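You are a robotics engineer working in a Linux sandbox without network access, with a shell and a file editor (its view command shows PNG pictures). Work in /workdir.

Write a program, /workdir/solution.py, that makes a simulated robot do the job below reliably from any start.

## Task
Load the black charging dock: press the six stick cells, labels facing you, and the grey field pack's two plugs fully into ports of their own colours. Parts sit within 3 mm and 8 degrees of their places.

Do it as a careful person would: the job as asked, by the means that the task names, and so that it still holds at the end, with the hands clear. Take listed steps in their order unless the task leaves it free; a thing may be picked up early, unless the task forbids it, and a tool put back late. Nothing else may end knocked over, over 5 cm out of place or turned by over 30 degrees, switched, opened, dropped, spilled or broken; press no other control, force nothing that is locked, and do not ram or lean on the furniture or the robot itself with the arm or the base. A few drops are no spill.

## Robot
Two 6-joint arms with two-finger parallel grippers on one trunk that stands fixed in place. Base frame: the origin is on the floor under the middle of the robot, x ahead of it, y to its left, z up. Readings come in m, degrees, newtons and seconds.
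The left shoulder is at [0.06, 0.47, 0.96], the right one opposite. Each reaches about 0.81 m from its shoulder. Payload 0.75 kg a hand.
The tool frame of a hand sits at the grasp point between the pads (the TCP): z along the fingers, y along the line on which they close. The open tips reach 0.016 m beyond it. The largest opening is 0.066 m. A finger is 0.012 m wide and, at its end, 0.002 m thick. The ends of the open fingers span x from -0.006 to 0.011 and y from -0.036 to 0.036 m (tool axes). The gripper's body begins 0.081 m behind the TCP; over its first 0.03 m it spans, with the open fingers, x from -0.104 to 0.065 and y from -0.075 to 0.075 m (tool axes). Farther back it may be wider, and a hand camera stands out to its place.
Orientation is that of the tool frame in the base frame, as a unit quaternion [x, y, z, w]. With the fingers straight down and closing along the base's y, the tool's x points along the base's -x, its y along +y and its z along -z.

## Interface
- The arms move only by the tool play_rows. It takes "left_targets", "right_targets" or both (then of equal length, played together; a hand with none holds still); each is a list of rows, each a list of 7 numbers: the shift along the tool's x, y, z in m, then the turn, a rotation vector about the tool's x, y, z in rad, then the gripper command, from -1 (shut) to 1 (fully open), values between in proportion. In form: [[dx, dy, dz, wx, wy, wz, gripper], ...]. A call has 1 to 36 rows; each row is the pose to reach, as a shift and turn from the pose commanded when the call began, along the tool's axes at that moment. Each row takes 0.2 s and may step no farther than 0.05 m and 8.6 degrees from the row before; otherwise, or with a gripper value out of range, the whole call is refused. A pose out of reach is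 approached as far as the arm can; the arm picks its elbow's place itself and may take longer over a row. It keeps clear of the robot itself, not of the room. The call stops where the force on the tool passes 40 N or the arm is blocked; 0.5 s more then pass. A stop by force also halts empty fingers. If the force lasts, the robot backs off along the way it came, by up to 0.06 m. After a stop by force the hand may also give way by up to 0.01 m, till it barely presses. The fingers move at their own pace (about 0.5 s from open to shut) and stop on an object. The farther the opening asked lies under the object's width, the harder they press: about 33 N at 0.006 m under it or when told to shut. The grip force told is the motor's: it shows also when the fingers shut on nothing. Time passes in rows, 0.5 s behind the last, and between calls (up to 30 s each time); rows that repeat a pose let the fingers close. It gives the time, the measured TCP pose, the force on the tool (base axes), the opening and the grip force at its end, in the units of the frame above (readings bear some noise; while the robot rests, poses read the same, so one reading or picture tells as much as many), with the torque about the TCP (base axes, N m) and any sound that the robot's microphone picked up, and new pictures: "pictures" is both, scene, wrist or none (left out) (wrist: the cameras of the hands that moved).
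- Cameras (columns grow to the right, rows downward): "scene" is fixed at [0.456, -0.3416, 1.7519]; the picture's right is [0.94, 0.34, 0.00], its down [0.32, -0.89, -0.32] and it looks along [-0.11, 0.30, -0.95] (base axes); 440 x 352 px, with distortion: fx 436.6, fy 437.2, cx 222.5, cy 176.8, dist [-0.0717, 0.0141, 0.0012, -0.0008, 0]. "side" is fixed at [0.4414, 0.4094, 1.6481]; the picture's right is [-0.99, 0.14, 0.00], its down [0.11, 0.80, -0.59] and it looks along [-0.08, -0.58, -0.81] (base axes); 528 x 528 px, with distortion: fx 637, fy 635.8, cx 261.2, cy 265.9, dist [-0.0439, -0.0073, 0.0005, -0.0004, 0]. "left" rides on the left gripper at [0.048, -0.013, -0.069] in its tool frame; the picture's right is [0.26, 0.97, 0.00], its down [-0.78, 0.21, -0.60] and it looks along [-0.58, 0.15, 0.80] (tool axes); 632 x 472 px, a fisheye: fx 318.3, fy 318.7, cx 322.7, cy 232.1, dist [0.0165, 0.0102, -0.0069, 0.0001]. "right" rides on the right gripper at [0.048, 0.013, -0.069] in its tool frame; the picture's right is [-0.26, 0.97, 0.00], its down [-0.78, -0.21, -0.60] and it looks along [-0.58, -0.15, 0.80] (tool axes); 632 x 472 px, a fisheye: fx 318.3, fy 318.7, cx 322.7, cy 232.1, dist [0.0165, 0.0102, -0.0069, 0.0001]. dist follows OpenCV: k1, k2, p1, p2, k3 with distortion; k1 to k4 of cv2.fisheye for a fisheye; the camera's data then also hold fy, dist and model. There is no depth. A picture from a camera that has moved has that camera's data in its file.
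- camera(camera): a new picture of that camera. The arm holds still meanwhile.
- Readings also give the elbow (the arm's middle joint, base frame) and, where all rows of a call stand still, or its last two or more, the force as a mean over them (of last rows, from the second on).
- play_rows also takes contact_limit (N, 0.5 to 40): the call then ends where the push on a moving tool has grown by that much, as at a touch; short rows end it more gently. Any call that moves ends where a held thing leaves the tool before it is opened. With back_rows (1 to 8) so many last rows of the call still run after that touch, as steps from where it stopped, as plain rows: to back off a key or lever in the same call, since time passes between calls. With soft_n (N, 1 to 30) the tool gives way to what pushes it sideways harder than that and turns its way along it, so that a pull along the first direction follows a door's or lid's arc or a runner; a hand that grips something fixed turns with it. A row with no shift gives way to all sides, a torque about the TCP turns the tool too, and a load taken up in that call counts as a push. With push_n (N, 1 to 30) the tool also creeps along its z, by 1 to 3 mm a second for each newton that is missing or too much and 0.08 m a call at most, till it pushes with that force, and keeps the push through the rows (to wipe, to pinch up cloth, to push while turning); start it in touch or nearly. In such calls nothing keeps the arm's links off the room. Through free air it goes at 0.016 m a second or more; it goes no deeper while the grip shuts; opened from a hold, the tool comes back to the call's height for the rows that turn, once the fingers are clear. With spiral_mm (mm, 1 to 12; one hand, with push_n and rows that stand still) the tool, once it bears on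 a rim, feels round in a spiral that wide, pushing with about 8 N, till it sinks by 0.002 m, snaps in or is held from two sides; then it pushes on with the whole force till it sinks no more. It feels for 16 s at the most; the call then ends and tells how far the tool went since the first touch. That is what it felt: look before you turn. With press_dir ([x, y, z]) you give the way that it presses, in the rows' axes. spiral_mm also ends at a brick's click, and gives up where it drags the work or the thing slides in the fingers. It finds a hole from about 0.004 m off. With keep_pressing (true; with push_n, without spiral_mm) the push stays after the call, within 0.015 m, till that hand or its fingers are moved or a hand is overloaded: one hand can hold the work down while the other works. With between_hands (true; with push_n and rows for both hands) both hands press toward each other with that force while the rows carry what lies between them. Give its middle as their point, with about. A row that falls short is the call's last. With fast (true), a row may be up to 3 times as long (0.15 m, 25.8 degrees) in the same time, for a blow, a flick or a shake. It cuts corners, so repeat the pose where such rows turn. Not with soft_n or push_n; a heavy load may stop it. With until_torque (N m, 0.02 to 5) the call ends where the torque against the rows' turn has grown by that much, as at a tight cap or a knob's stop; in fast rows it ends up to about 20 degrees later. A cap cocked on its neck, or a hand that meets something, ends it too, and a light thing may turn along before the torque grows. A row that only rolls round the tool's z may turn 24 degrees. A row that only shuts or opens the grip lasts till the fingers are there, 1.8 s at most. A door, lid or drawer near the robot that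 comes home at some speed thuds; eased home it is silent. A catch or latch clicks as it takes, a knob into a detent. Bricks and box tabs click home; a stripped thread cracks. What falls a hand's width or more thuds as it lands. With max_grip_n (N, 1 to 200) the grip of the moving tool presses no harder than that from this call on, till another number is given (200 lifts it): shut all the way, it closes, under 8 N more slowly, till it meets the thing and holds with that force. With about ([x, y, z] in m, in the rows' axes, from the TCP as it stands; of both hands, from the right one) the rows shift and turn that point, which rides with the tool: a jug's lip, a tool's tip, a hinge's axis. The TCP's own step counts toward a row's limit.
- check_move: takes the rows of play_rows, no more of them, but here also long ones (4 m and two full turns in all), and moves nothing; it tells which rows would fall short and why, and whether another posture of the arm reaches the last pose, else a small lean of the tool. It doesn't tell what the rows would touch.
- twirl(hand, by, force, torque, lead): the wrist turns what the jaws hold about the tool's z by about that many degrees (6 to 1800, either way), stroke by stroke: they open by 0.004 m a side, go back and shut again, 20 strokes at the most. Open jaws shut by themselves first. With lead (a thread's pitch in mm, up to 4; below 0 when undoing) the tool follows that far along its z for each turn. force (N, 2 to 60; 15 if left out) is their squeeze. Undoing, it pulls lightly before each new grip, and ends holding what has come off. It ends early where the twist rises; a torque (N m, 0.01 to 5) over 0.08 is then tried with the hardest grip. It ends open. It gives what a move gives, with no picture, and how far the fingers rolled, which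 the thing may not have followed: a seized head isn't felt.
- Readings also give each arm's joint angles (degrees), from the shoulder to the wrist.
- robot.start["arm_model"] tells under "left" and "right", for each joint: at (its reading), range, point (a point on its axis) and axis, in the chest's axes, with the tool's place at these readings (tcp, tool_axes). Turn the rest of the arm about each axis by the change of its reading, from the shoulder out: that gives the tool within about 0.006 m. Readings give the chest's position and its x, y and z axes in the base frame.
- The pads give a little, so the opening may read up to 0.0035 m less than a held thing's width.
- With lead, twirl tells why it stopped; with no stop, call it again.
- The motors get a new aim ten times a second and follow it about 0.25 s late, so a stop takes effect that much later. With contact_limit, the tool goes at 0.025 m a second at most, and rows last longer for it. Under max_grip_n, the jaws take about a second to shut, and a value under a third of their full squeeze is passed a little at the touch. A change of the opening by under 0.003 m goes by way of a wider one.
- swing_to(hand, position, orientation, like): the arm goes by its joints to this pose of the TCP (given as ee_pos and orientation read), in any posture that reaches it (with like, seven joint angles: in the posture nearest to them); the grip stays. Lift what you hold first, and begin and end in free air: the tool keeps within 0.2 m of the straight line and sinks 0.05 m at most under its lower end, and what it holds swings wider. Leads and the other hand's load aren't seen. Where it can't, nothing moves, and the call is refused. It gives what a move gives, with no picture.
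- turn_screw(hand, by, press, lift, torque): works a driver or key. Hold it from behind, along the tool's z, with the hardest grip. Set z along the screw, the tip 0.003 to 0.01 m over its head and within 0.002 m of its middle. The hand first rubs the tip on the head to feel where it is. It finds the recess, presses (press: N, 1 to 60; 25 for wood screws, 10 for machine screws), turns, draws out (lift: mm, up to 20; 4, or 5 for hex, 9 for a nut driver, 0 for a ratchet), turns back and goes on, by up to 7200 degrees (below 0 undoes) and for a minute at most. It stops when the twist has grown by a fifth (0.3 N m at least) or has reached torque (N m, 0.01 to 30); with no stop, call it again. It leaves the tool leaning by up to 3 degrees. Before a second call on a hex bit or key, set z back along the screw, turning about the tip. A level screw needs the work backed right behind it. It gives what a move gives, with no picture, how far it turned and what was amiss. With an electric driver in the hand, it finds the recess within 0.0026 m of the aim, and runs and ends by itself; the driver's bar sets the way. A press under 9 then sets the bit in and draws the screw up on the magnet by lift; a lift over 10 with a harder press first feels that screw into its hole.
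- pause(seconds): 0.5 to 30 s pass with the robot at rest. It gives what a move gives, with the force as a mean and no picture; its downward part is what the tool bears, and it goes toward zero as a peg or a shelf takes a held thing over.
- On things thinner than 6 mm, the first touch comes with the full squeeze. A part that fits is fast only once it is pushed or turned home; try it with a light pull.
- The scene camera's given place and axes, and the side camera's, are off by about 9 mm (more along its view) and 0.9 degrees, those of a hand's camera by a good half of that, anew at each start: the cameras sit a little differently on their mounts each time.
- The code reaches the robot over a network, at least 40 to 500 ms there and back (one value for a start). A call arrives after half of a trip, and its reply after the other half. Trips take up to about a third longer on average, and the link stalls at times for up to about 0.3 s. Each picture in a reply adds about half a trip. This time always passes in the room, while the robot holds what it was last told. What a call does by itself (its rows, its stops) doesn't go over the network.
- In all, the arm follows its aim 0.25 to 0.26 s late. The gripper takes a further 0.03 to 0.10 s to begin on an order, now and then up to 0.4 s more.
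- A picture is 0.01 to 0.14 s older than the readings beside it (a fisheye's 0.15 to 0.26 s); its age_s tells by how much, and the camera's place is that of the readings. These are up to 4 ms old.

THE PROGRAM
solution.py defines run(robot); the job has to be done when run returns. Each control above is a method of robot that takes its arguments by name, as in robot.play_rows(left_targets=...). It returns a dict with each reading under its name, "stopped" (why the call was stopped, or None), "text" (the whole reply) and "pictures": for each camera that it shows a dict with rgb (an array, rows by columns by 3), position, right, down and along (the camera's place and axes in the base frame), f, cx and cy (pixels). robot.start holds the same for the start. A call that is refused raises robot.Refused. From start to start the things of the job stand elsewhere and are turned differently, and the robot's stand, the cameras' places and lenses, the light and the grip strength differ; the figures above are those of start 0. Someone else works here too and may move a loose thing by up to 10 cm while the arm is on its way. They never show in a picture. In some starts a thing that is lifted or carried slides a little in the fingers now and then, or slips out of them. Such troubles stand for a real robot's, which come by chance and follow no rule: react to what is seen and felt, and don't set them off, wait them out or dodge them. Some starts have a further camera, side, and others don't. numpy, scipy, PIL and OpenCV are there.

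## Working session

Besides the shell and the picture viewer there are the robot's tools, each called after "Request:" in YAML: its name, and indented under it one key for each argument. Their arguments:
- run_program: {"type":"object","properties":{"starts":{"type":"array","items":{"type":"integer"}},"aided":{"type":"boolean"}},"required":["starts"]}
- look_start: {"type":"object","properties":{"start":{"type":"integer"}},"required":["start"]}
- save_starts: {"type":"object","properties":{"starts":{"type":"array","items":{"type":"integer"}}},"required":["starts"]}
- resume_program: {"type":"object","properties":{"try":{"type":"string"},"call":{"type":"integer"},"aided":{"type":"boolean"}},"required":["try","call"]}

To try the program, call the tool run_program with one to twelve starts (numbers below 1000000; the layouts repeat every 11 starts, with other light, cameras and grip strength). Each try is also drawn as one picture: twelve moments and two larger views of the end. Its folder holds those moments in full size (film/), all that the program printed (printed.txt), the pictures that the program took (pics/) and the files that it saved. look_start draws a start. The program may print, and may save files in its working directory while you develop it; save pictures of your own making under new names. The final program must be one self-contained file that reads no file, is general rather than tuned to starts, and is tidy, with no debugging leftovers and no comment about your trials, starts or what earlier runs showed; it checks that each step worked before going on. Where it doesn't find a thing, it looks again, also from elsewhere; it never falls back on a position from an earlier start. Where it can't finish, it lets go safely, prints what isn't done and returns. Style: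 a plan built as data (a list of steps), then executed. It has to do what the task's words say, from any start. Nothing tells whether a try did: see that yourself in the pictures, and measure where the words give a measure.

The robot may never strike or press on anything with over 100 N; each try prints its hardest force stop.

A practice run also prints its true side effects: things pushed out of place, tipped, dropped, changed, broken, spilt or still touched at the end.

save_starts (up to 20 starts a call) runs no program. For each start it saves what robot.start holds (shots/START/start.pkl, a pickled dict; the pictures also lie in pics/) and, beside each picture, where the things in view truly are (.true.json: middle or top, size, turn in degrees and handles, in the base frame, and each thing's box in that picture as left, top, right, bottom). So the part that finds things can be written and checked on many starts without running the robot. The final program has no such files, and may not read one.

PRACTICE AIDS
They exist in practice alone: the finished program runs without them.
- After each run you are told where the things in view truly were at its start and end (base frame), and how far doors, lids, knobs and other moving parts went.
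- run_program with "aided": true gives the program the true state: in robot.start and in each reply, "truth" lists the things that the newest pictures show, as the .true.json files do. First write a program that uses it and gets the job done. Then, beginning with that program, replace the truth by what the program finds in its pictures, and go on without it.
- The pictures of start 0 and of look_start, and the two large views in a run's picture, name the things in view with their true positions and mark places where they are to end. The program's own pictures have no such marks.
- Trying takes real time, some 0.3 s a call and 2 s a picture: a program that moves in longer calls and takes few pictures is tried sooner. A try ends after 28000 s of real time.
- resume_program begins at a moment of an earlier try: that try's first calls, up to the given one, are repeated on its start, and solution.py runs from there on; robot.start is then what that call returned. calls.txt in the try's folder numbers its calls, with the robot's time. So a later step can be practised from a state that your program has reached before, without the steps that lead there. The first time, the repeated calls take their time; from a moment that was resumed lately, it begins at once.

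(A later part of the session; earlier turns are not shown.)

Request:
run_program:
  starts: [33,34,35,36,37,38,39,40,41,42,43]
  aided: true

```text
start 33: the program crashed; ended at 27 s after 10 calls; force stops 0; side effects: none; picture: runs/015_start33/film.png
truly, at the start (base frame, m): stick cell middle [0.435, -0.094, 0.906], turned 90.0 degrees; stick cell middle [0.435, -0.03, 0.906], turned -90.0 degrees; stick cell middle [0.435, -0.126, 0.906], turned -90.0 degrees; stick cell middle [0.435, -0.19, 0.906], turned -90.0 degrees; stick cell middle [0.435, -0.062, 0.906], turned 0.0 degrees; stick cell middle [0.435, -0.158, 0.906], turned 0.0 degrees; field pack plug middle [0.474, 0.064, 0.882], turned -28.0 degrees; balance plug middle [0.473, 0.097, 0.879], turned -31.0 degrees; spinner middle [0.51, -0.395, 0.998], turned -90.0 degrees; cracked airscrew middle [0.51, -0.395, 0.971], turned -65.0 degrees; balance lead middle [0.447, 0.116, 0.888]; field pack lead middle [0.487, 0.078, 0.897]; field pack middle [0.564, 0.13, 0.882], turned -170.0 degrees; new airscrew middle [0.5, -0.53, 0.89], turned 0.0 degrees; brass wool ball middle [0.67, -0.39, 0.888], turned -90.0 degrees; speed controller board middle [0.69, -0.21, 0.882], turned -90.0 degrees
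truly, at the end (base frame, m): stick cell middle [0.435, -0.094, 0.906], turned 90.0 degrees; stick cell middle [0.435, -0.03, 0.906], turned -90.0 degrees; stick cell middle [0.435, -0.126, 0.906], turned -90.0 degrees; stick cell middle [0.435, -0.19, 0.906], turned -90.0 degrees; stick cell middle [0.435, -0.062, 0.906], turned 0.0 degrees; stick cell middle [0.435, -0.158, 0.906], turned 0.0 degrees; field pack plug middle [0.474, 0.064, 0.882], turned -28.0 degrees; balance plug middle [0.473, 0.097, 0.879], turned -31.0 degrees; spinner middle [0.51, -0.395, 0.998], turned -90.0 degrees; cracked airscrew middle [0.51, -0.395, 0.971], turned -65.0 degrees; new airscrew middle [0.5, -0.53, 0.89], turned 0.0 degrees; rear left propeller nut middle [0.398, 0.72, 0.908], turned -90.0 degrees; rear left propeller middle [0.41, 0.725, 0.901], turned -90.0 degrees; scrap tray middle [0.505, -0.627, 0.88], turned -90.0 degrees; rear left motor middle [0.398, 0.72, 0.889], turned to -0.0 degrees (shut 0.0, open 360.0); plywood strip middle [0.552, 0.617, 0.877], turned -117.0 degrees
truly, parts that move: rear left motor turns from 0 (shut) to 360 (open) degrees: -0 at the start, -0 to -0 on the way, -0 at the end
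calls 10 views 0 cpu 0
Traceback (most recent call last):
  File "solution.py", line 2109, in run
    _run(_Robot(robot))
    ~~~~^^^^^^^^^^^^^^^
  File "solution.py", line 2044, in run
    return _full_run(robot)
  File "solution.py", line 2033, in run
    if not attempt(bench, name, step):
           ~~~~~~~^^^^^^^^^^^^^^^^^^^
  File "solution.py", line 2023, in attempt
    step(bench)
    ~~~~^^^^^^^
  File "solution.py", line 1126, in find_dock
    for view in views():
                ~~~~~^^
  File "solution.py", line 1115, in views
    yield View(bench.robot.camera(camera=camera)['pictures'][camera])
               ~~~~~~~~~~~~~~~~~~^^^^^^^^^^^^^^^
  File "solution.py", line 2099, in call
    if r['time_s'] > DEV.get('cap', 2400): raise RuntimeError('dev time cap')
       ~^^^^^^^^^^
KeyError: 'time_s'

start 34: the program crashed; ended at 26 s after 11 calls; force stops 0; side effects: none; picture: runs/015_start34/film.png
truly, at the start (base frame, m): stick cell middle [0.385, 0.056, 0.906], turned 90.0 degrees; stick cell middle [0.385, 0.12, 0.906], turned -90.0 degrees; stick cell middle [0.385, 0.024, 0.906], turned -90.0 degrees; stick cell middle [0.385, -0.04, 0.906], turned -90.0 degrees; stick cell middle [0.385, 0.088, 0.906], turned 0.0 degrees; stick cell middle [0.385, -0.008, 0.906], turned 0.0 degrees; field pack plug middle [0.423, 0.214, 0.882], turned 56.0 degrees; balance plug middle [0.453, 0.204, 0.879], turned -34.0 degrees; balance lead middle [0.411, 0.226, 0.907]; field pack lead middle [0.411, 0.203, 0.897]; spinner middle [0.46, -0.245, 0.998], turned -90.0 degrees; cracked airscrew middle [0.46, -0.245, 0.971], turned -65.0 degrees; field pack middle [0.504, 0.227, 0.882], turned 167.0 degrees; nut driver middle [0.605,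 0.07, 0.877], turned 180.0 degrees; new airscrew middle [0.45, -0.38, 0.89], turned 0.0 degrees; speed controller board middle [0.64, -0.06, 0.882], turned -90.0 degrees
truly, at the end (base frame, m): stick cell middle [0.385, 0.056, 0.906], turned 90.0 degrees; stick cell middle [0.385, 0.12, 0.906], turned -90.0 degrees; stick cell middle [0.385, 0.024, 0.906], turned -90.0 degrees; stick cell middle [0.385, -0.04, 0.906], turned -90.0 degrees; stick cell middle [0.385, 0.088, 0.906], turned 0.0 degrees; stick cell middle [0.385, -0.008, 0.906], turned 0.0 degrees; field pack plug middle [0.423, 0.214, 0.882], turned 56.0 degrees; balance plug middle [0.453, 0.204, 0.879], turned -34.0 degrees; spinner middle [0.46, -0.245, 0.998], turned -90.0 degrees; cracked airscrew middle [0.46, -0.245, 0.971], turned -65.0 degrees; new airscrew middle [0.45, -0.38, 0.89], turned 0.0 degrees; scrap tray middle [0.455, -0.477, 0.88], turned -90.0 degrees; balance lead middle [0.411, 0.226, 0.907]; field pack lead middle [0.411, 0.203, 0.897]; field pack middle [0.504, 0.227, 0.882], turned 167.0 degrees; white battery minus lead middle [0.609, 0.433, 0.872]
calls 11 views 0 cpu 0
Traceback (most recent call last):
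  File "solution.py", line 2109, in run
    _run(_Robot(robot))
    ~~~~^^^^^^^^^^^^^^^
  File "solution.py", line 2044, in run
    return _full_run(robot)
  File "solution.py", line 2033, in run
    if not attempt(bench, name, step):
           ~~~~~~~^^^^^^^^^^^^^^^^^^^
  File "solution.py", line 2023, in attempt
    step(bench)
    ~~~~^^^^^^^
  File "solution.py", line 1126, in find_dock
    for view in views():
                ~~~~~^^
  File "solution.py", line 1115, in views
    yield View(bench.robot.camera(camera=camera)['pictures'][camera])
               ~~~~~~~~~~~~~~~~~~^^^^^^^^^^^^^^^
  File "solution.py", line 2099, in call
    if r['time_s'] > DEV.get('cap', 2400): raise RuntimeError('dev time cap')
       ~^^^^^^^^^^
KeyError: 'time_s'

start 35: the program crashed; ended at 25 s after 10 calls; force stops 0; side effects: none; picture: runs/015_start35/film.png
truly, at the start (base frame, m): stick cell middle [0.335, 0.006, 0.906], turned 90.0 degrees; stick cell middle [0.335, 0.07, 0.906], turned -90.0 degrees; stick cell middle [0.335, -0.026, 0.906], turned -90.0 degrees; stick cell middle [0.335, -0.09, 0.906], turned -90.0 degrees; stick cell middle [0.335, 0.038, 0.906], turned 0.0 degrees; stick cell middle [0.335, -0.058, 0.906], turned 0.0 degrees; field pack plug middle [0.216, 0.1, 0.862], turned 79.0 degrees; balance plug middle [0.377, 0.163, 0.879], turned -135.0 degrees; field pack lead middle [0.32, 0.135, 0.889]; balance lead middle [0.36, 0.172, 0.889]; spinner middle [0.41, -0.295, 0.998], turned -90.0 degrees; field pack middle [0.466, 0.217, 0.882], turned -150.0 degrees; cracked airscrew middle [0.41, -0.295, 0.971], turned -65.0 degrees; nut driver middle [0.555, 0.02, 0.877], turned 180.0 degrees; white battery plug middle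 [0.557, 0.31, 0.872], turned 179.0 degrees; blue battery plus lead middle [0.603, 0.187, 0.872]
truly, at the end (base frame, m): stick cell middle [0.335, 0.006, 0.906], turned 90.0 degrees; stick cell middle [0.335, 0.07, 0.906], turned -90.0 degrees; stick cell middle [0.335, -0.026, 0.906], turned -90.0 degrees; stick cell middle [0.335, -0.09, 0.906], turned -90.0 degrees; stick cell middle [0.335, 0.038, 0.906], turned 0.0 degrees; stick cell middle [0.335, -0.058, 0.906], turned 0.0 degrees; field pack plug middle [0.216, 0.1, 0.862], turned 79.0 degrees; balance plug middle [0.377, 0.163, 0.879], turned -135.0 degrees; spinner middle [0.41, -0.295, 0.998], turned -90.0 degrees; cracked airscrew middle [0.41, -0.295, 0.971], turned -65.0 degrees; new airscrew middle [0.4, -0.43, 0.89], turned 0.0 degrees; scrap tray middle [0.405, -0.527, 0.88], turned -90.0 degrees; balance lead middle [0.36, 0.172, 0.889]; field pack middle [0.466, 0.217, 0.882], turned -150.0 degrees; field pack lead middle [0.32, 0.135, 0.889]; flight battery middle [0.558, 0.479, 0.883], turned -91.0 degrees
calls 10 views 0 cpu 0
Traceback (most recent call last):
  File "solution.py", line 2109, in run
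    _run(_Robot(robot))
    ~~~~^^^^^^^^^^^^^^^
  File "solution.py", line 2044, in run
    return _full_run(robot)
  File "solution.py", line 2033, in run
    if not attempt(bench, name, step):
           ~~~~~~~^^^^^^^^^^^^^^^^^^^
  File "solution.py", line 2023, in attempt
    step(bench)
    ~~~~^^^^^^^
  File "solution.py", line 1126, in find_dock
    for view in views():
                ~~~~~^^
  File "solution.py", line 1115, in views
    yield View(bench.robot.camera(camera=camera)['pictures'][camera])
               ~~~~~~~~~~~~~~~~~~^^^^^^^^^^^^^^^
  File "solution.py", line 2099, in call
    if r['time_s'] > DEV.get('cap', 2400): raise RuntimeError('dev time cap')
       ~^^^^^^^^^^
KeyError: 'time_s'

start 36: the program crashed; ended at 27 s after 10 calls; force stops 0; side effects: none; picture: runs/015_start36/film.png
truly, at the start (base frame, m): stick cell middle [0.435, -0.144, 0.906], turned 90.0 degrees; stick cell middle [0.435, -0.08, 0.906], turned -90.0 degrees; stick cell middle [0.435, -0.176, 0.906], turned -90.0 degrees; stick cell middle [0.435, -0.24, 0.906], turned -90.0 degrees; stick cell middle [0.435, -0.112, 0.906], turned 0.0 degrees; stick cell middle [0.435, -0.208, 0.906], turned 0.0 degrees; field pack plug middle [0.474, 0.014, 0.882], turned -12.0 degrees; balance plug middle [0.476, 0.048, 0.879], turned -175.0 degrees; spinner middle [0.51, -0.445, 0.998], turned -90.0 degrees; cracked airscrew middle [0.51, -0.445, 0.971], turned -65.0 degrees; balance lead middle [0.458, 0.078, 0.891]; field pack lead middle [0.486, 0.032, 0.897]; new airscrew middle [0.5, -0.58, 0.89], turned 0.0 degrees; field pack middle [0.565, 0.08, 0.882], turned -177.0 degrees; brass wool ball middle [0.67, -0.44, 0.888], turned -90.0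 degrees; scrap tray middle [0.505, -0.677, 0.88], turned -90.0 degrees
truly, at the end (base frame, m): stick cell middle [0.435, -0.144, 0.906], turned 90.0 degrees; stick cell middle [0.435, -0.08, 0.906], turned -90.0 degrees; stick cell middle [0.435, -0.176, 0.906], turned -90.0 degrees; stick cell middle [0.435, -0.24, 0.906], turned -90.0 degrees; stick cell middle [0.435, -0.112, 0.906], turned 0.0 degrees; stick cell middle [0.435, -0.208, 0.906], turned 0.0 degrees; field pack plug middle [0.474, 0.014, 0.882], turned -12.0 degrees; balance plug middle [0.476, 0.048, 0.879], turned -175.0 degrees; spinner middle [0.51, -0.445, 0.998], turned -90.0 degrees; cracked airscrew middle [0.51, -0.445, 0.971], turned -65.0 degrees; rear left propeller nut middle [0.399, 0.67, 0.908], turned -90.0 degrees; rear left propeller middle [0.41, 0.675, 0.901], turned -90.0 degrees; new airscrew middle [0.5, -0.58, 0.89], turned 0.0 degrees; rear left motor middle [0.399, 0.67, 0.889], turned to -0.0 degrees (shut 0.0, open 360.0); tape measure middle [0.605, 0.504, 0.881], turned -114.0 degrees; drone antenna middle [0.504, 0.74, 0.94], turned -135.0 degrees
truly, parts that move: rear left motor turns from 0 (shut) to 360 (open) degrees: -0 at the start, -0 to -0 on the way, -0 at the end
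calls 10 views 0 cpu 0
Traceback (most recent call last):
  File "solution.py", line 2109, in run
    _run(_Robot(robot))
    ~~~~^^^^^^^^^^^^^^^
  File "solution.py", line 2044, in run
    return _full_run(robot)
  File "solution.py", line 2033, in run
    if not attempt(bench, name, step):
           ~~~~~~~^^^^^^^^^^^^^^^^^^^
  File "solution.py", line 2023, in attempt
    step(bench)
    ~~~~^^^^^^^
  File "solution.py", line 1126, in find_dock
    for view in views():
                ~~~~~^^
  File "solution.py", line 1115, in views
    yield View(bench.robot.camera(camera=camera)['pictures'][camera])
               ~~~~~~~~~~~~~~~~~~^^^^^^^^^^^^^^^
  File "solution.py", line 2099, in call
    if r['time_s'] > DEV.get('cap', 2400): raise RuntimeError('dev time cap')
       ~^^^^^^^^^^
KeyError: 'time_s'

start 37: the program crashed; ended at 27 s after 10 calls; force stops 0; side effects: none; picture: runs/015_start37/film.png
truly, at the start (base frame, m): stick cell middle [0.385, -0.044, 0.906], turned 90.0 degrees; stick cell middle [0.385, 0.02, 0.906], turned -90.0 degrees; stick cell middle [0.385, -0.076, 0.906], turned -90.0 degrees; stick cell middle [0.385, -0.14, 0.906], turned -90.0 degrees; stick cell middle [0.385, -0.012, 0.906], turned 0.0 degrees; stick cell middle [0.385, -0.108, 0.906], turned 0.0 degrees; field pack plug middle [0.425, 0.114, 0.883], turned -75.0 degrees; balance plug middle [0.423, 0.147, 0.879], turned -143.0 degrees; spinner middle [0.46, -0.345, 0.998], turned -90.0 degrees; field pack lead middle [0.436, 0.116, 0.893]; balance lead middle [0.404, 0.169, 0.89]; cracked airscrew middle [0.46, -0.345, 0.971], turned -65.0 degrees; field pack middle [0.515, 0.18, 0.882], turned -164.0 degrees; nut driver middle [0.605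, -0.03, 0.877], turned 180.0 degrees; speed controller board middle [0.64, -0.16, 0.882], turned -90.0 degrees; new airscrew middle [0.45, -0.48, 0.89], turned 0.0 degrees
truly, at the end (base frame, m): stick cell middle [0.385, -0.044, 0.906], turned 90.0 degrees; stick cell middle [0.385, 0.02, 0.906], turned -90.0 degrees; stick cell middle [0.385, -0.076, 0.906], turned -90.0 degrees; stick cell middle [0.385, -0.14, 0.906], turned -90.0 degrees; stick cell middle [0.385, -0.012, 0.906], turned 0.0 degrees; stick cell middle [0.385, -0.108, 0.906], turned 0.0 degrees; field pack plug middle [0.425, 0.114, 0.883], turned -75.0 degrees; balance plug middle [0.423, 0.147, 0.879], turned -143.0 degrees; spinner middle [0.46, -0.345, 0.998], turned -90.0 degrees; cracked airscrew middle [0.46, -0.345, 0.971], turned -65.0 degrees; new airscrew middle [0.45, -0.48, 0.89], turned 0.0 degrees; scrap tray middle [0.455, -0.577, 0.88], turned -90.0 degrees; balance lead middle [0.404, 0.169, 0.89]; flight battery middle [0.608, 0.429, 0.883], turned -91.0 degrees; field pack lead middle [0.436, 0.116, 0.893]; rear left propeller nut middle [0.348, 0.77, 0.908], turned -90.0 degrees
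calls 10 views 0 cpu 0
Traceback (most recent call last):
  File "solution.py", line 2109, in run
    _run(_Robot(robot))
    ~~~~^^^^^^^^^^^^^^^
  File "solution.py", line 2044, in run
    return _full_run(robot)
  File "solution.py", line 2033, in run
    if not attempt(bench, name, step):
           ~~~~~~~^^^^^^^^^^^^^^^^^^^
  File "solution.py", line 2023, in attempt
    step(bench)
    ~~~~^^^^^^^
  File "solution.py", line 1126, in find_dock
    for view in views():
                ~~~~~^^
  File "solution.py", line 1115, in views
    yield View(bench.robot.camera(camera=camera)['pictures'][camera])
               ~~~~~~~~~~~~~~~~~~^^^^^^^^^^^^^^^
  File "solution.py", line 2099, in call
    if r['time_s'] > DEV.get('cap', 2400): raise RuntimeError('dev time cap')
       ~^^^^^^^^^^
KeyError: 'time_s'

start 38: the program crashed; ended at 26 s after 10 calls; force stops 0; side effects: none; picture: runs/015_start38/film.png
truly, at the start (base frame, m): stick cell middle [0.335, -0.144, 0.906], turned 90.0 degrees; stick cell middle [0.335, -0.08, 0.906], turned -90.0 degrees; stick cell middle [0.335, -0.176, 0.906], turned -90.0 degrees; stick cell middle [0.335, -0.24, 0.906], turned -90.0 degrees; stick cell middle [0.335, -0.112, 0.906], turned 0.0 degrees; stick cell middle [0.335, -0.208, 0.906], turned 0.0 degrees; field pack plug middle [0.241, -0.051, 0.865], turned 141.0 degrees; balance plug middle [0.364, 0.06, 0.879], turned 96.0 degrees; field pack lead middle [0.318, -0.001, 0.89]; balance lead middle [0.356, 0.055, 0.886]; field pack middle [0.465, 0.08, 0.882], turned -173.0 degrees; spinner middle [0.41, -0.445, 0.998], turned -90.0 degrees; cracked airscrew middle [0.41, -0.445, 0.971], turned -65.0 degrees; nut driver middle [0.555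, -0.13, 0.877], turned 180.0 degrees; white battery plug middle [0.557, 0.159, 0.872], turned 179.0 degrees; blue battery plus lead middle [0.603, 0.037, 0.872]
truly, at the end (base frame, m): stick cell middle [0.335, -0.144, 0.906], turned 90.0 degrees; stick cell middle [0.335, -0.08, 0.906], turned -90.0 degrees; stick cell middle [0.335, -0.176, 0.906], turned -90.0 degrees; stick cell middle [0.335, -0.24, 0.906], turned -90.0 degrees; stick cell middle [0.335, -0.112, 0.906], turned 0.0 degrees; stick cell middle [0.335, -0.208, 0.906], turned 0.0 degrees; field pack plug middle [0.241, -0.051, 0.865], turned 141.0 degrees; balance plug middle [0.364, 0.06, 0.879], turned 96.0 degrees; spinner middle [0.41, -0.445, 0.998], turned -90.0 degrees; cracked airscrew middle [0.41, -0.445, 0.971], turned -65.0 degrees; new airscrew middle [0.4, -0.58, 0.89], turned 0.0 degrees; rear left propeller nut middle [0.299, 0.67, 0.908], turned -90.0 degrees; rear left propeller middle [0.31, 0.675, 0.901], turned -90.0 degrees; plywood strip middle [0.453, 0.566, 0.877], turned -117.0 degrees; rear left motor middle [0.299, 0.67, 0.889], turned to -0.0 degrees (shut 0.0, open 360.0); drone antenna middle [0.404, 0.74, 0.94], turned -135.0 degrees
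truly, parts that move: rear left motor turns from 0 (shut) to 360 (open) degrees: -0 at the start, -0 to -0 on the way, -0 at the end
calls 10 views 0 cpu 0
Traceback (most recent call last):
  File "solution.py", line 2109, in run
    _run(_Robot(robot))
    ~~~~^^^^^^^^^^^^^^^
  File "solution.py", line 2044, in run
    return _full_run(robot)
  File "solution.py", line 2033, in run
    if not attempt(bench, name, step):
           ~~~~~~~^^^^^^^^^^^^^^^^^^^
  File "solution.py", line 2023, in attempt
    step(bench)
    ~~~~^^^^^^^
  File "solution.py", line 1126, in find_dock
    for view in views():
                ~~~~~^^
  File "solution.py", line 1115, in views
    yield View(bench.robot.camera(camera=camera)['pictures'][camera])
               ~~~~~~~~~~~~~~~~~~^^^^^^^^^^^^^^^
  File "solution.py", line 2099, in call
    if r['time_s'] > DEV.get('cap', 2400): raise RuntimeError('dev time cap')
       ~^^^^^^^^^^
KeyError: 'time_s'

start 39: the program crashed; ended at 27 s after 10 calls; force stops 0; side effects: none; picture: runs/015_start39/film.png
truly, at the start (base frame, m): stick cell middle [0.335, 0.106, 0.906], turned 90.0 degrees; stick cell middle [0.335, 0.17, 0.906], turned -90.0 degrees; stick cell middle [0.335, 0.074, 0.906], turned -90.0 degrees; stick cell middle [0.335, 0.01, 0.906], turned -90.0 degrees; stick cell middle [0.335, 0.138, 0.906], turned 0.0 degrees; stick cell middle [0.335, 0.042, 0.906], turned 0.0 degrees; field pack plug middle [0.373, 0.264, 0.882], turned 130.0 degrees; balance plug middle [0.306, 0.181, 0.879], turned -31.0 degrees; balance lead middle [0.335, 0.259, 0.894]; field pack lead middle [0.375, 0.262, 0.894]; spinner middle [0.41, -0.195, 0.998], turned -90.0 degrees; cracked airscrew middle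 [0.41, -0.195, 0.971], turned -65.0 degrees; field pack middle [0.465, 0.308, 0.882], turned 169.0 degrees; nut driver middle [0.555, 0.12, 0.877], turned 180.0 degrees; white battery plug middle [0.557, 0.409, 0.872], turned 179.0 degrees; blue battery plus lead middle [0.603, 0.287, 0.872]
truly, at the end (base frame, m): stick cell middle [0.335, 0.106, 0.906], turned 90.0 degrees; stick cell middle [0.335, 0.17, 0.906], turned -90.0 degrees; stick cell middle [0.335, 0.074, 0.906], turned -90.0 degrees; stick cell middle [0.335, 0.01, 0.906], turned -90.0 degrees; stick cell middle [0.335, 0.138, 0.906], turned 0.0 degrees; stick cell middle [0.335, 0.042, 0.906], turned 0.0 degrees; field pack plug middle [0.373, 0.264, 0.882], turned 130.0 degrees; balance plug middle [0.306, 0.181, 0.879], turned -31.0 degrees; new airscrew middle [0.4, -0.33, 0.89], turned 0.0 degrees; scrap tray middle [0.405, -0.427, 0.88], turned -90.0 degrees; spinner middle [0.41, -0.195, 0.998], turned -90.0 degrees; balance lead middle [0.335, 0.259, 0.894]; cracked airscrew middle [0.41, -0.195, 0.971], turned -65.0 degrees; field pack lead middle [0.375, 0.262, 0.894]; field pack middle [0.465, 0.308, 0.882], turned 169.0 degrees; white battery plug middle [0.557, 0.409, 0.872], turned 179.0 degrees
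calls 10 views 0 cpu 0
Traceback (most recent call last):
  File "solution.py", line 2109, in run
    _run(_Robot(robot))
    ~~~~^^^^^^^^^^^^^^^
  File "solution.py", line 2044, in run
    return _full_run(robot)
  File "solution.py", line 2033, in run
    if not attempt(bench, name, step):
           ~~~~~~~^^^^^^^^^^^^^^^^^^^
  File "solution.py", line 2023, in attempt
    step(bench)
    ~~~~^^^^^^^
  File "solution.py", line 1126, in find_dock
    for view in views():
                ~~~~~^^
  File "solution.py", line 1115, in views
    yield View(bench.robot.camera(camera=camera)['pictures'][camera])
               ~~~~~~~~~~~~~~~~~~^^^^^^^^^^^^^^^
  File "solution.py", line 2099, in call
    if r['time_s'] > DEV.get('cap', 2400): raise RuntimeError('dev time cap')
       ~^^^^^^^^^^
KeyError: 'time_s'

start 40: the program crashed; ended at 25 s after 11 calls; force stops 0; side effects: none; picture: runs/015_start40/film.png
truly, at the start (base frame, m): stick cell middle [0.335, 0.006, 0.906], turned 90.0 degrees; stick cell middle [0.335, 0.07, 0.906], turned -90.0 degrees; stick cell middle [0.335, -0.026, 0.906], turned -90.0 degrees; stick cell middle [0.335, -0.09, 0.906], turned -90.0 degrees; stick cell middle [0.335, 0.038, 0.906], turned 0.0 degrees; stick cell middle [0.335, -0.058, 0.906], turned 0.0 degrees; field pack plug middle [0.374, 0.164, 0.882], turned 17.0 degrees; balance plug middle [0.293, 0.112, 0.88], turned -102.0 degrees; balance lead middle [0.324, 0.171, 0.887]; field pack lead middle [0.386, 0.179, 0.897]; spinner middle [0.41, -0.295, 0.998], turned -90.0 degrees; cracked airscrew middle [0.41, -0.295, 0.971], turned -65.0 degrees; field pack middle [0.465, 0.208, 0.882], turned 177.0 degrees; nut driver middle [0.555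, 0.02, 0.877], turned 180.0 degrees; new airscrew middle [0.4, -0.43, 0.89], turned 0.0 degrees; speed controller board middle [0.59, -0.11, 0.882], turned -90.0 degrees
truly, at the end (base frame, m): stick cell middle [0.335, 0.006, 0.906], turned 90.0 degrees; stick cell middle [0.335, 0.07, 0.906], turned -90.0 degrees; stick cell middle [0.335, -0.026, 0.906], turned -90.0 degrees; stick cell middle [0.335, -0.09, 0.906], turned -90.0 degrees; stick cell middle [0.335, 0.038, 0.906], turned 0.0 degrees; stick cell middle [0.335, -0.058, 0.906], turned 0.0 degrees; field pack plug middle [0.374, 0.164, 0.882], turned 17.0 degrees; balance plug middle [0.293, 0.112, 0.88], turned -102.0 degrees; spinner middle [0.41, -0.295, 0.998], turned -90.0 degrees; cracked airscrew middle [0.41, -0.295, 0.971], turned -65.0 degrees; new airscrew middle [0.4, -0.43, 0.89], turned 0.0 degrees; scrap tray middle [0.405, -0.527, 0.88], turned -90.0 degrees; balance lead middle [0.324, 0.171, 0.887]; field pack lead middle [0.386, 0.179, 0.897]; field pack middle [0.465, 0.208, 0.882], turned 177.0 degrees; white battery minus lead middle [0.559, 0.383, 0.872]
calls 11 views 0 cpu 0
Traceback (most recent call last):
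  File "solution.py", line 2109, in run
    _run(_Robot(robot))
    ~~~~^^^^^^^^^^^^^^^
  File "solution.py", line 2044, in run
    return _full_run(robot)
  File "solution.py", line 2033, in run
    if not attempt(bench, name, step):
           ~~~~~~~^^^^^^^^^^^^^^^^^^^
  File "solution.py", line 2023, in attempt
    step(bench)
    ~~~~^^^^^^^
  File "solution.py", line 1126, in find_dock
    for view in views():
                ~~~~~^^
  File "solution.py", line 1115, in views
    yield View(bench.robot.camera(camera=camera)['pictures'][camera])
               ~~~~~~~~~~~~~~~~~~^^^^^^^^^^^^^^^
  File "solution.py", line 2099, in call
    if r['time_s'] > DEV.get('cap', 2400): raise RuntimeError('dev time cap')
       ~^^^^^^^^^^
KeyError: 'time_s'

start 41: the program crashed; ended at 17 s after 9 calls; force stops 0; side effects: none; picture: runs/015_start41/film.png
truly, at the start (base frame, m): stick cell middle [0.335, -0.144, 0.906], turned 90.0 degrees; stick cell middle [0.335, -0.08, 0.906], turned -90.0 degrees; stick cell middle [0.335, -0.176, 0.906], turned -90.0 degrees; stick cell middle [0.335, -0.24, 0.906], turned -90.0 degrees; stick cell middle [0.335, -0.112, 0.906], turned 0.0 degrees; stick cell middle [0.335, -0.208, 0.906], turned 0.0 degrees; field pack plug middle [0.402, -0.021, 0.882], turned -173.0 degrees; balance plug middle [0.269, -0.032, 0.88], turned -121.0 degrees; spinner middle [0.41, -0.445, 0.998], turned -90.0 degrees; cracked airscrew middle [0.41, -0.445, 0.971], turned -65.0 degrees; rear left propeller nut middle [0.299, 0.67, 0.908], turned -90.0 degrees; rear left propeller middle [0.31, 0.675, 0.901], turned -90.0 degrees; plywood strip middle [0.453, 0.566, 0.877], turned -117.0 degrees; rear left motor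 middle [0.299, 0.67, 0.889], turned to -0.0 degrees (shut 0.0, open 360.0); tape measure middle [0.505, 0.504, 0.881], turned -114.0 degrees; drone antenna middle [0.404, 0.74, 0.94], turned -135.0 degrees
truly, at the end (base frame, m): stick cell middle [0.335, -0.144, 0.906], turned 90.0 degrees; stick cell middle [0.335, -0.08, 0.906], turned -90.0 degrees; stick cell middle [0.335, -0.176, 0.906], turned -90.0 degrees; stick cell middle [0.335, -0.24, 0.906], turned -90.0 degrees; stick cell middle [0.335, -0.112, 0.906], turned 0.0 degrees; stick cell middle [0.335, -0.208, 0.906], turned 0.0 degrees; field pack plug middle [0.402, -0.021, 0.882], turned -173.0 degrees; balance plug middle [0.269, -0.032, 0.88], turned -121.0 degrees; spinner middle [0.41, -0.445, 0.998], turned -90.0 degrees; cracked airscrew middle [0.41, -0.445, 0.971], turned -65.0 degrees; new airscrew middle [0.4, -0.58, 0.89], turned 0.0 degrees; rear left propeller nut middle [0.299, 0.67, 0.908], turned -90.0 degrees; rear left propeller middle [0.31, 0.675, 0.901], turned -90.0 degrees; plywood strip middle [0.453, 0.566, 0.877], turned -117.0 degrees; rear left motor middle [0.299, 0.67, 0.889], turned to -0.0 degrees (shut 0.0, open 360.0); tape measure middle [0.505, 0.504, 0.881], turned -114.0 degrees
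truly, parts that move: rear left motor turns from 0 (shut) to 360 (open) degrees: -0 at the start, -0 to -0 on the way, -0 at the end
calls 9 views 0 cpu 0
Traceback (most recent call last):
  File "solution.py", line 2109, in run
    _run(_Robot(robot))
    ~~~~^^^^^^^^^^^^^^^
  File "solution.py", line 2044, in run
    return _full_run(robot)
  File "solution.py", line 2033, in run
    if not attempt(bench, name, step):
           ~~~~~~~^^^^^^^^^^^^^^^^^^^
  File "solution.py", line 2023, in attempt
    step(bench)
    ~~~~^^^^^^^
  File "solution.py", line 1126, in find_dock
    for view in views():
                ~~~~~^^
  File "solution.py", line 1115, in views
    yield View(bench.robot.camera(camera=camera)['pictures'][camera])
               ~~~~~~~~~~~~~~~~~~^^^^^^^^^^^^^^^
  File "solution.py", line 2099, in call
    if r['time_s'] > DEV.get('cap', 2400): raise RuntimeError('dev time cap')
       ~^^^^^^^^^^
KeyError: 'time_s'

start 42: the program crashed; ended at 26 s after 10 calls; force stops 0; side effects: none; picture: runs/015_start42/film.png
truly, at the start (base frame, m): stick cell middle [0.385, -0.094, 0.906], turned 90.0 degrees; stick cell middle [0.385, -0.03, 0.906], turned -90.0 degrees; stick cell middle [0.385, -0.126, 0.906], turned -90.0 degrees; stick cell middle [0.385, -0.19, 0.906], turned -90.0 degrees; stick cell middle [0.385, -0.062, 0.906], turned 0.0 degrees; stick cell middle [0.385, -0.158, 0.906], turned 0.0 degrees; field pack plug middle [0.425, 0.064, 0.882], turned -150.0 degrees; balance plug middle [0.474, 0.004, 0.879], turned 71.0 degrees; spinner middle [0.46, -0.395, 0.998], turned -90.0 degrees; field pack lead middle [0.437, 0.066, 0.896]; cracked airscrew middle [0.46, -0.395, 0.971], turned -65.0 degrees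; balance lead middle [0.435, 0.057, 0.885]; field pack middle [0.515, 0.108, 0.882], turned 169.0 degrees; new airscrew middle [0.45, -0.53, 0.89], turned 0.0 degrees; nut driver middle [0.605, -0.08, 0.877], turned 180.0 degrees; brass wool ball middle [0.62, -0.39, 0.888], turned -90.0 degrees
truly, at the end (base frame, m): stick cell middle [0.385, -0.094, 0.906], turned 90.0 degrees; stick cell middle [0.385, -0.03, 0.906], turned -90.0 degrees; stick cell middle [0.385, -0.126, 0.906], turned -90.0 degrees; stick cell middle [0.385, -0.19, 0.906], turned -90.0 degrees; stick cell middle [0.385, -0.062, 0.906], turned 0.0 degrees; stick cell middle [0.385, -0.158, 0.906], turned 0.0 degrees; field pack plug middle [0.425, 0.064, 0.882], turned -150.0 degrees; balance plug middle [0.474, 0.004, 0.879], turned 71.0 degrees; spinner middle [0.46, -0.395, 0.998], turned -90.0 degrees; cracked airscrew middle [0.46, -0.395, 0.971], turned -65.0 degrees; new airscrew middle [0.45, -0.53, 0.89], turned 0.0 degrees; scrap tray middle [0.455, -0.627, 0.88], turned -90.0 degrees; rear left propeller nut middle [0.349, 0.72, 0.908], turned -90.0 degrees; rear left propeller middle [0.36, 0.725, 0.901], turned -90.0 degrees; rear left motor middle [0.349, 0.72, 0.889], turned to -0.0 degrees (shut 0.0, open 360.0); plywood strip middle [0.503, 0.616, 0.877], turned -117.0 degrees
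truly, parts that move: rear left motor turns from 0 (shut) to 360 (open) degrees: -0 at the start, -0 to -0 on the way, -0 at the end
calls 10 views 0 cpu 0
Traceback (most recent call last):
  File "solution.py", line 2109, in run
    _run(_Robot(robot))
    ~~~~^^^^^^^^^^^^^^^
  File "solution.py", line 2044, in run
    return _full_run(robot)
  File "solution.py", line 2033, in run
    if not attempt(bench, name, step):
           ~~~~~~~^^^^^^^^^^^^^^^^^^^
  File "solution.py", line 2023, in attempt
    step(bench)
    ~~~~^^^^^^^
  File "solution.py", line 1126, in find_dock
    for view in views():
                ~~~~~^^
  File "solution.py", line 1115, in views
    yield View(bench.robot.camera(camera=camera)['pictures'][camera])
               ~~~~~~~~~~~~~~~~~~^^^^^^^^^^^^^^^
  File "solution.py", line 2099, in call
    if r['time_s'] > DEV.get('cap', 2400): raise RuntimeError('dev time cap')
       ~^^^^^^^^^^
KeyError: 'time_s'

start 43: the program crashed; ended at 28 s after 10 calls; force stops 0; side effects: none; picture: runs/015_start43/film.png
truly, at the start (base frame, m): stick cell middle [0.435, -0.094, 0.906], turned 90.0 degrees; stick cell middle [0.435, -0.03, 0.906], turned -90.0 degrees; stick cell middle [0.435, -0.126, 0.906], turned -90.0 degrees; stick cell middle [0.435, -0.19, 0.906], turned -90.0 degrees; stick cell middle [0.435, -0.062, 0.906], turned 0.0 degrees; stick cell middle [0.435, -0.158, 0.906], turned 0.0 degrees; field pack plug middle [0.474, 0.064, 0.883], turned 26.0 degrees; balance plug middle [0.474, 0.098, 0.879], turned -1.0 degrees; balance lead middle [0.448, 0.104, 0.888]; field pack lead middle [0.467, 0.064, 0.896]; spinner middle [0.51, -0.395, 0.998], turned -90.0 degrees; cracked airscrew middle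 [0.51, -0.395, 0.971], turned -65.0 degrees; field pack middle [0.564, 0.13, 0.882], turned -160.0 degrees; nut driver middle [0.655, -0.08, 0.877], turned 180.0 degrees; speed controller board middle [0.69, -0.21, 0.882], turned -90.0 degrees; new airscrew middle [0.5, -0.53, 0.89], turned 0.0 degrees
truly, at the end (base frame, m): stick cell middle [0.435, -0.094, 0.906], turned 90.0 degrees; stick cell middle [0.435, -0.03, 0.906], turned -90.0 degrees; stick cell middle [0.435, -0.126, 0.906], turned -90.0 degrees; stick cell middle [0.435, -0.19, 0.906], turned -90.0 degrees; stick cell middle [0.435, -0.062, 0.906], turned 0.0 degrees; stick cell middle [0.435, -0.158, 0.906], turned 0.0 degrees; field pack plug middle [0.474, 0.064, 0.883], turned 26.0 degrees; balance plug middle [0.474, 0.098, 0.879], turned -1.0 degrees; spinner middle [0.51, -0.395, 0.998], turned -90.0 degrees; cracked airscrew middle [0.51, -0.395, 0.971], turned -65.0 degrees; new airscrew middle [0.5, -0.53, 0.89], turned 0.0 degrees; rear left propeller middle [0.41, 0.725, 0.901], turned -90.0 degrees; scrap tray middle [0.505, -0.627, 0.88], turned -90.0 degrees; rear left motor middle [0.399, 0.72, 0.889], turned to -0.0 degrees (shut 0.0, open 360.0); plywood strip middle [0.553, 0.616, 0.877], turned -117.0 degrees; balance lead middle [0.448, 0.104, 0.888]
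truly, parts that move: rear left motor turns from 0 (shut) to 360 (open) degrees: -0 at the start, -0 to -0 on the way, -0 at the end
calls 10 views 0 cpu 0
Traceback (most recent call last):
  File "solution.py", line 2109, in run
    _run(_Robot(robot))
    ~~~~^^^^^^^^^^^^^^^
  File "solution.py", line 2044, in run
    return _full_run(robot)
  File "solution.py", line 2033, in run
    if not attempt(bench, name, step):
           ~~~~~~~^^^^^^^^^^^^^^^^^^^
  File "solution.py", line 2023, in attempt
    step(bench)
    ~~~~^^^^^^^
  File "solution.py", line 1126, in find_dock
    for view in views():
                ~~~~~^^
  File "solution.py", line 1115, in views
    yield View(bench.robot.camera(camera=camera)['pictures'][camera])
               ~~~~~~~~~~~~~~~~~~^^^^^^^^^^^^^^^
  File "solution.py", line 2099, in call
    if r['time_s'] > DEV.get('cap', 2400): raise RuntimeError('dev time cap')
       ~^^^^^^^^^^
KeyError: 'time_s'
```

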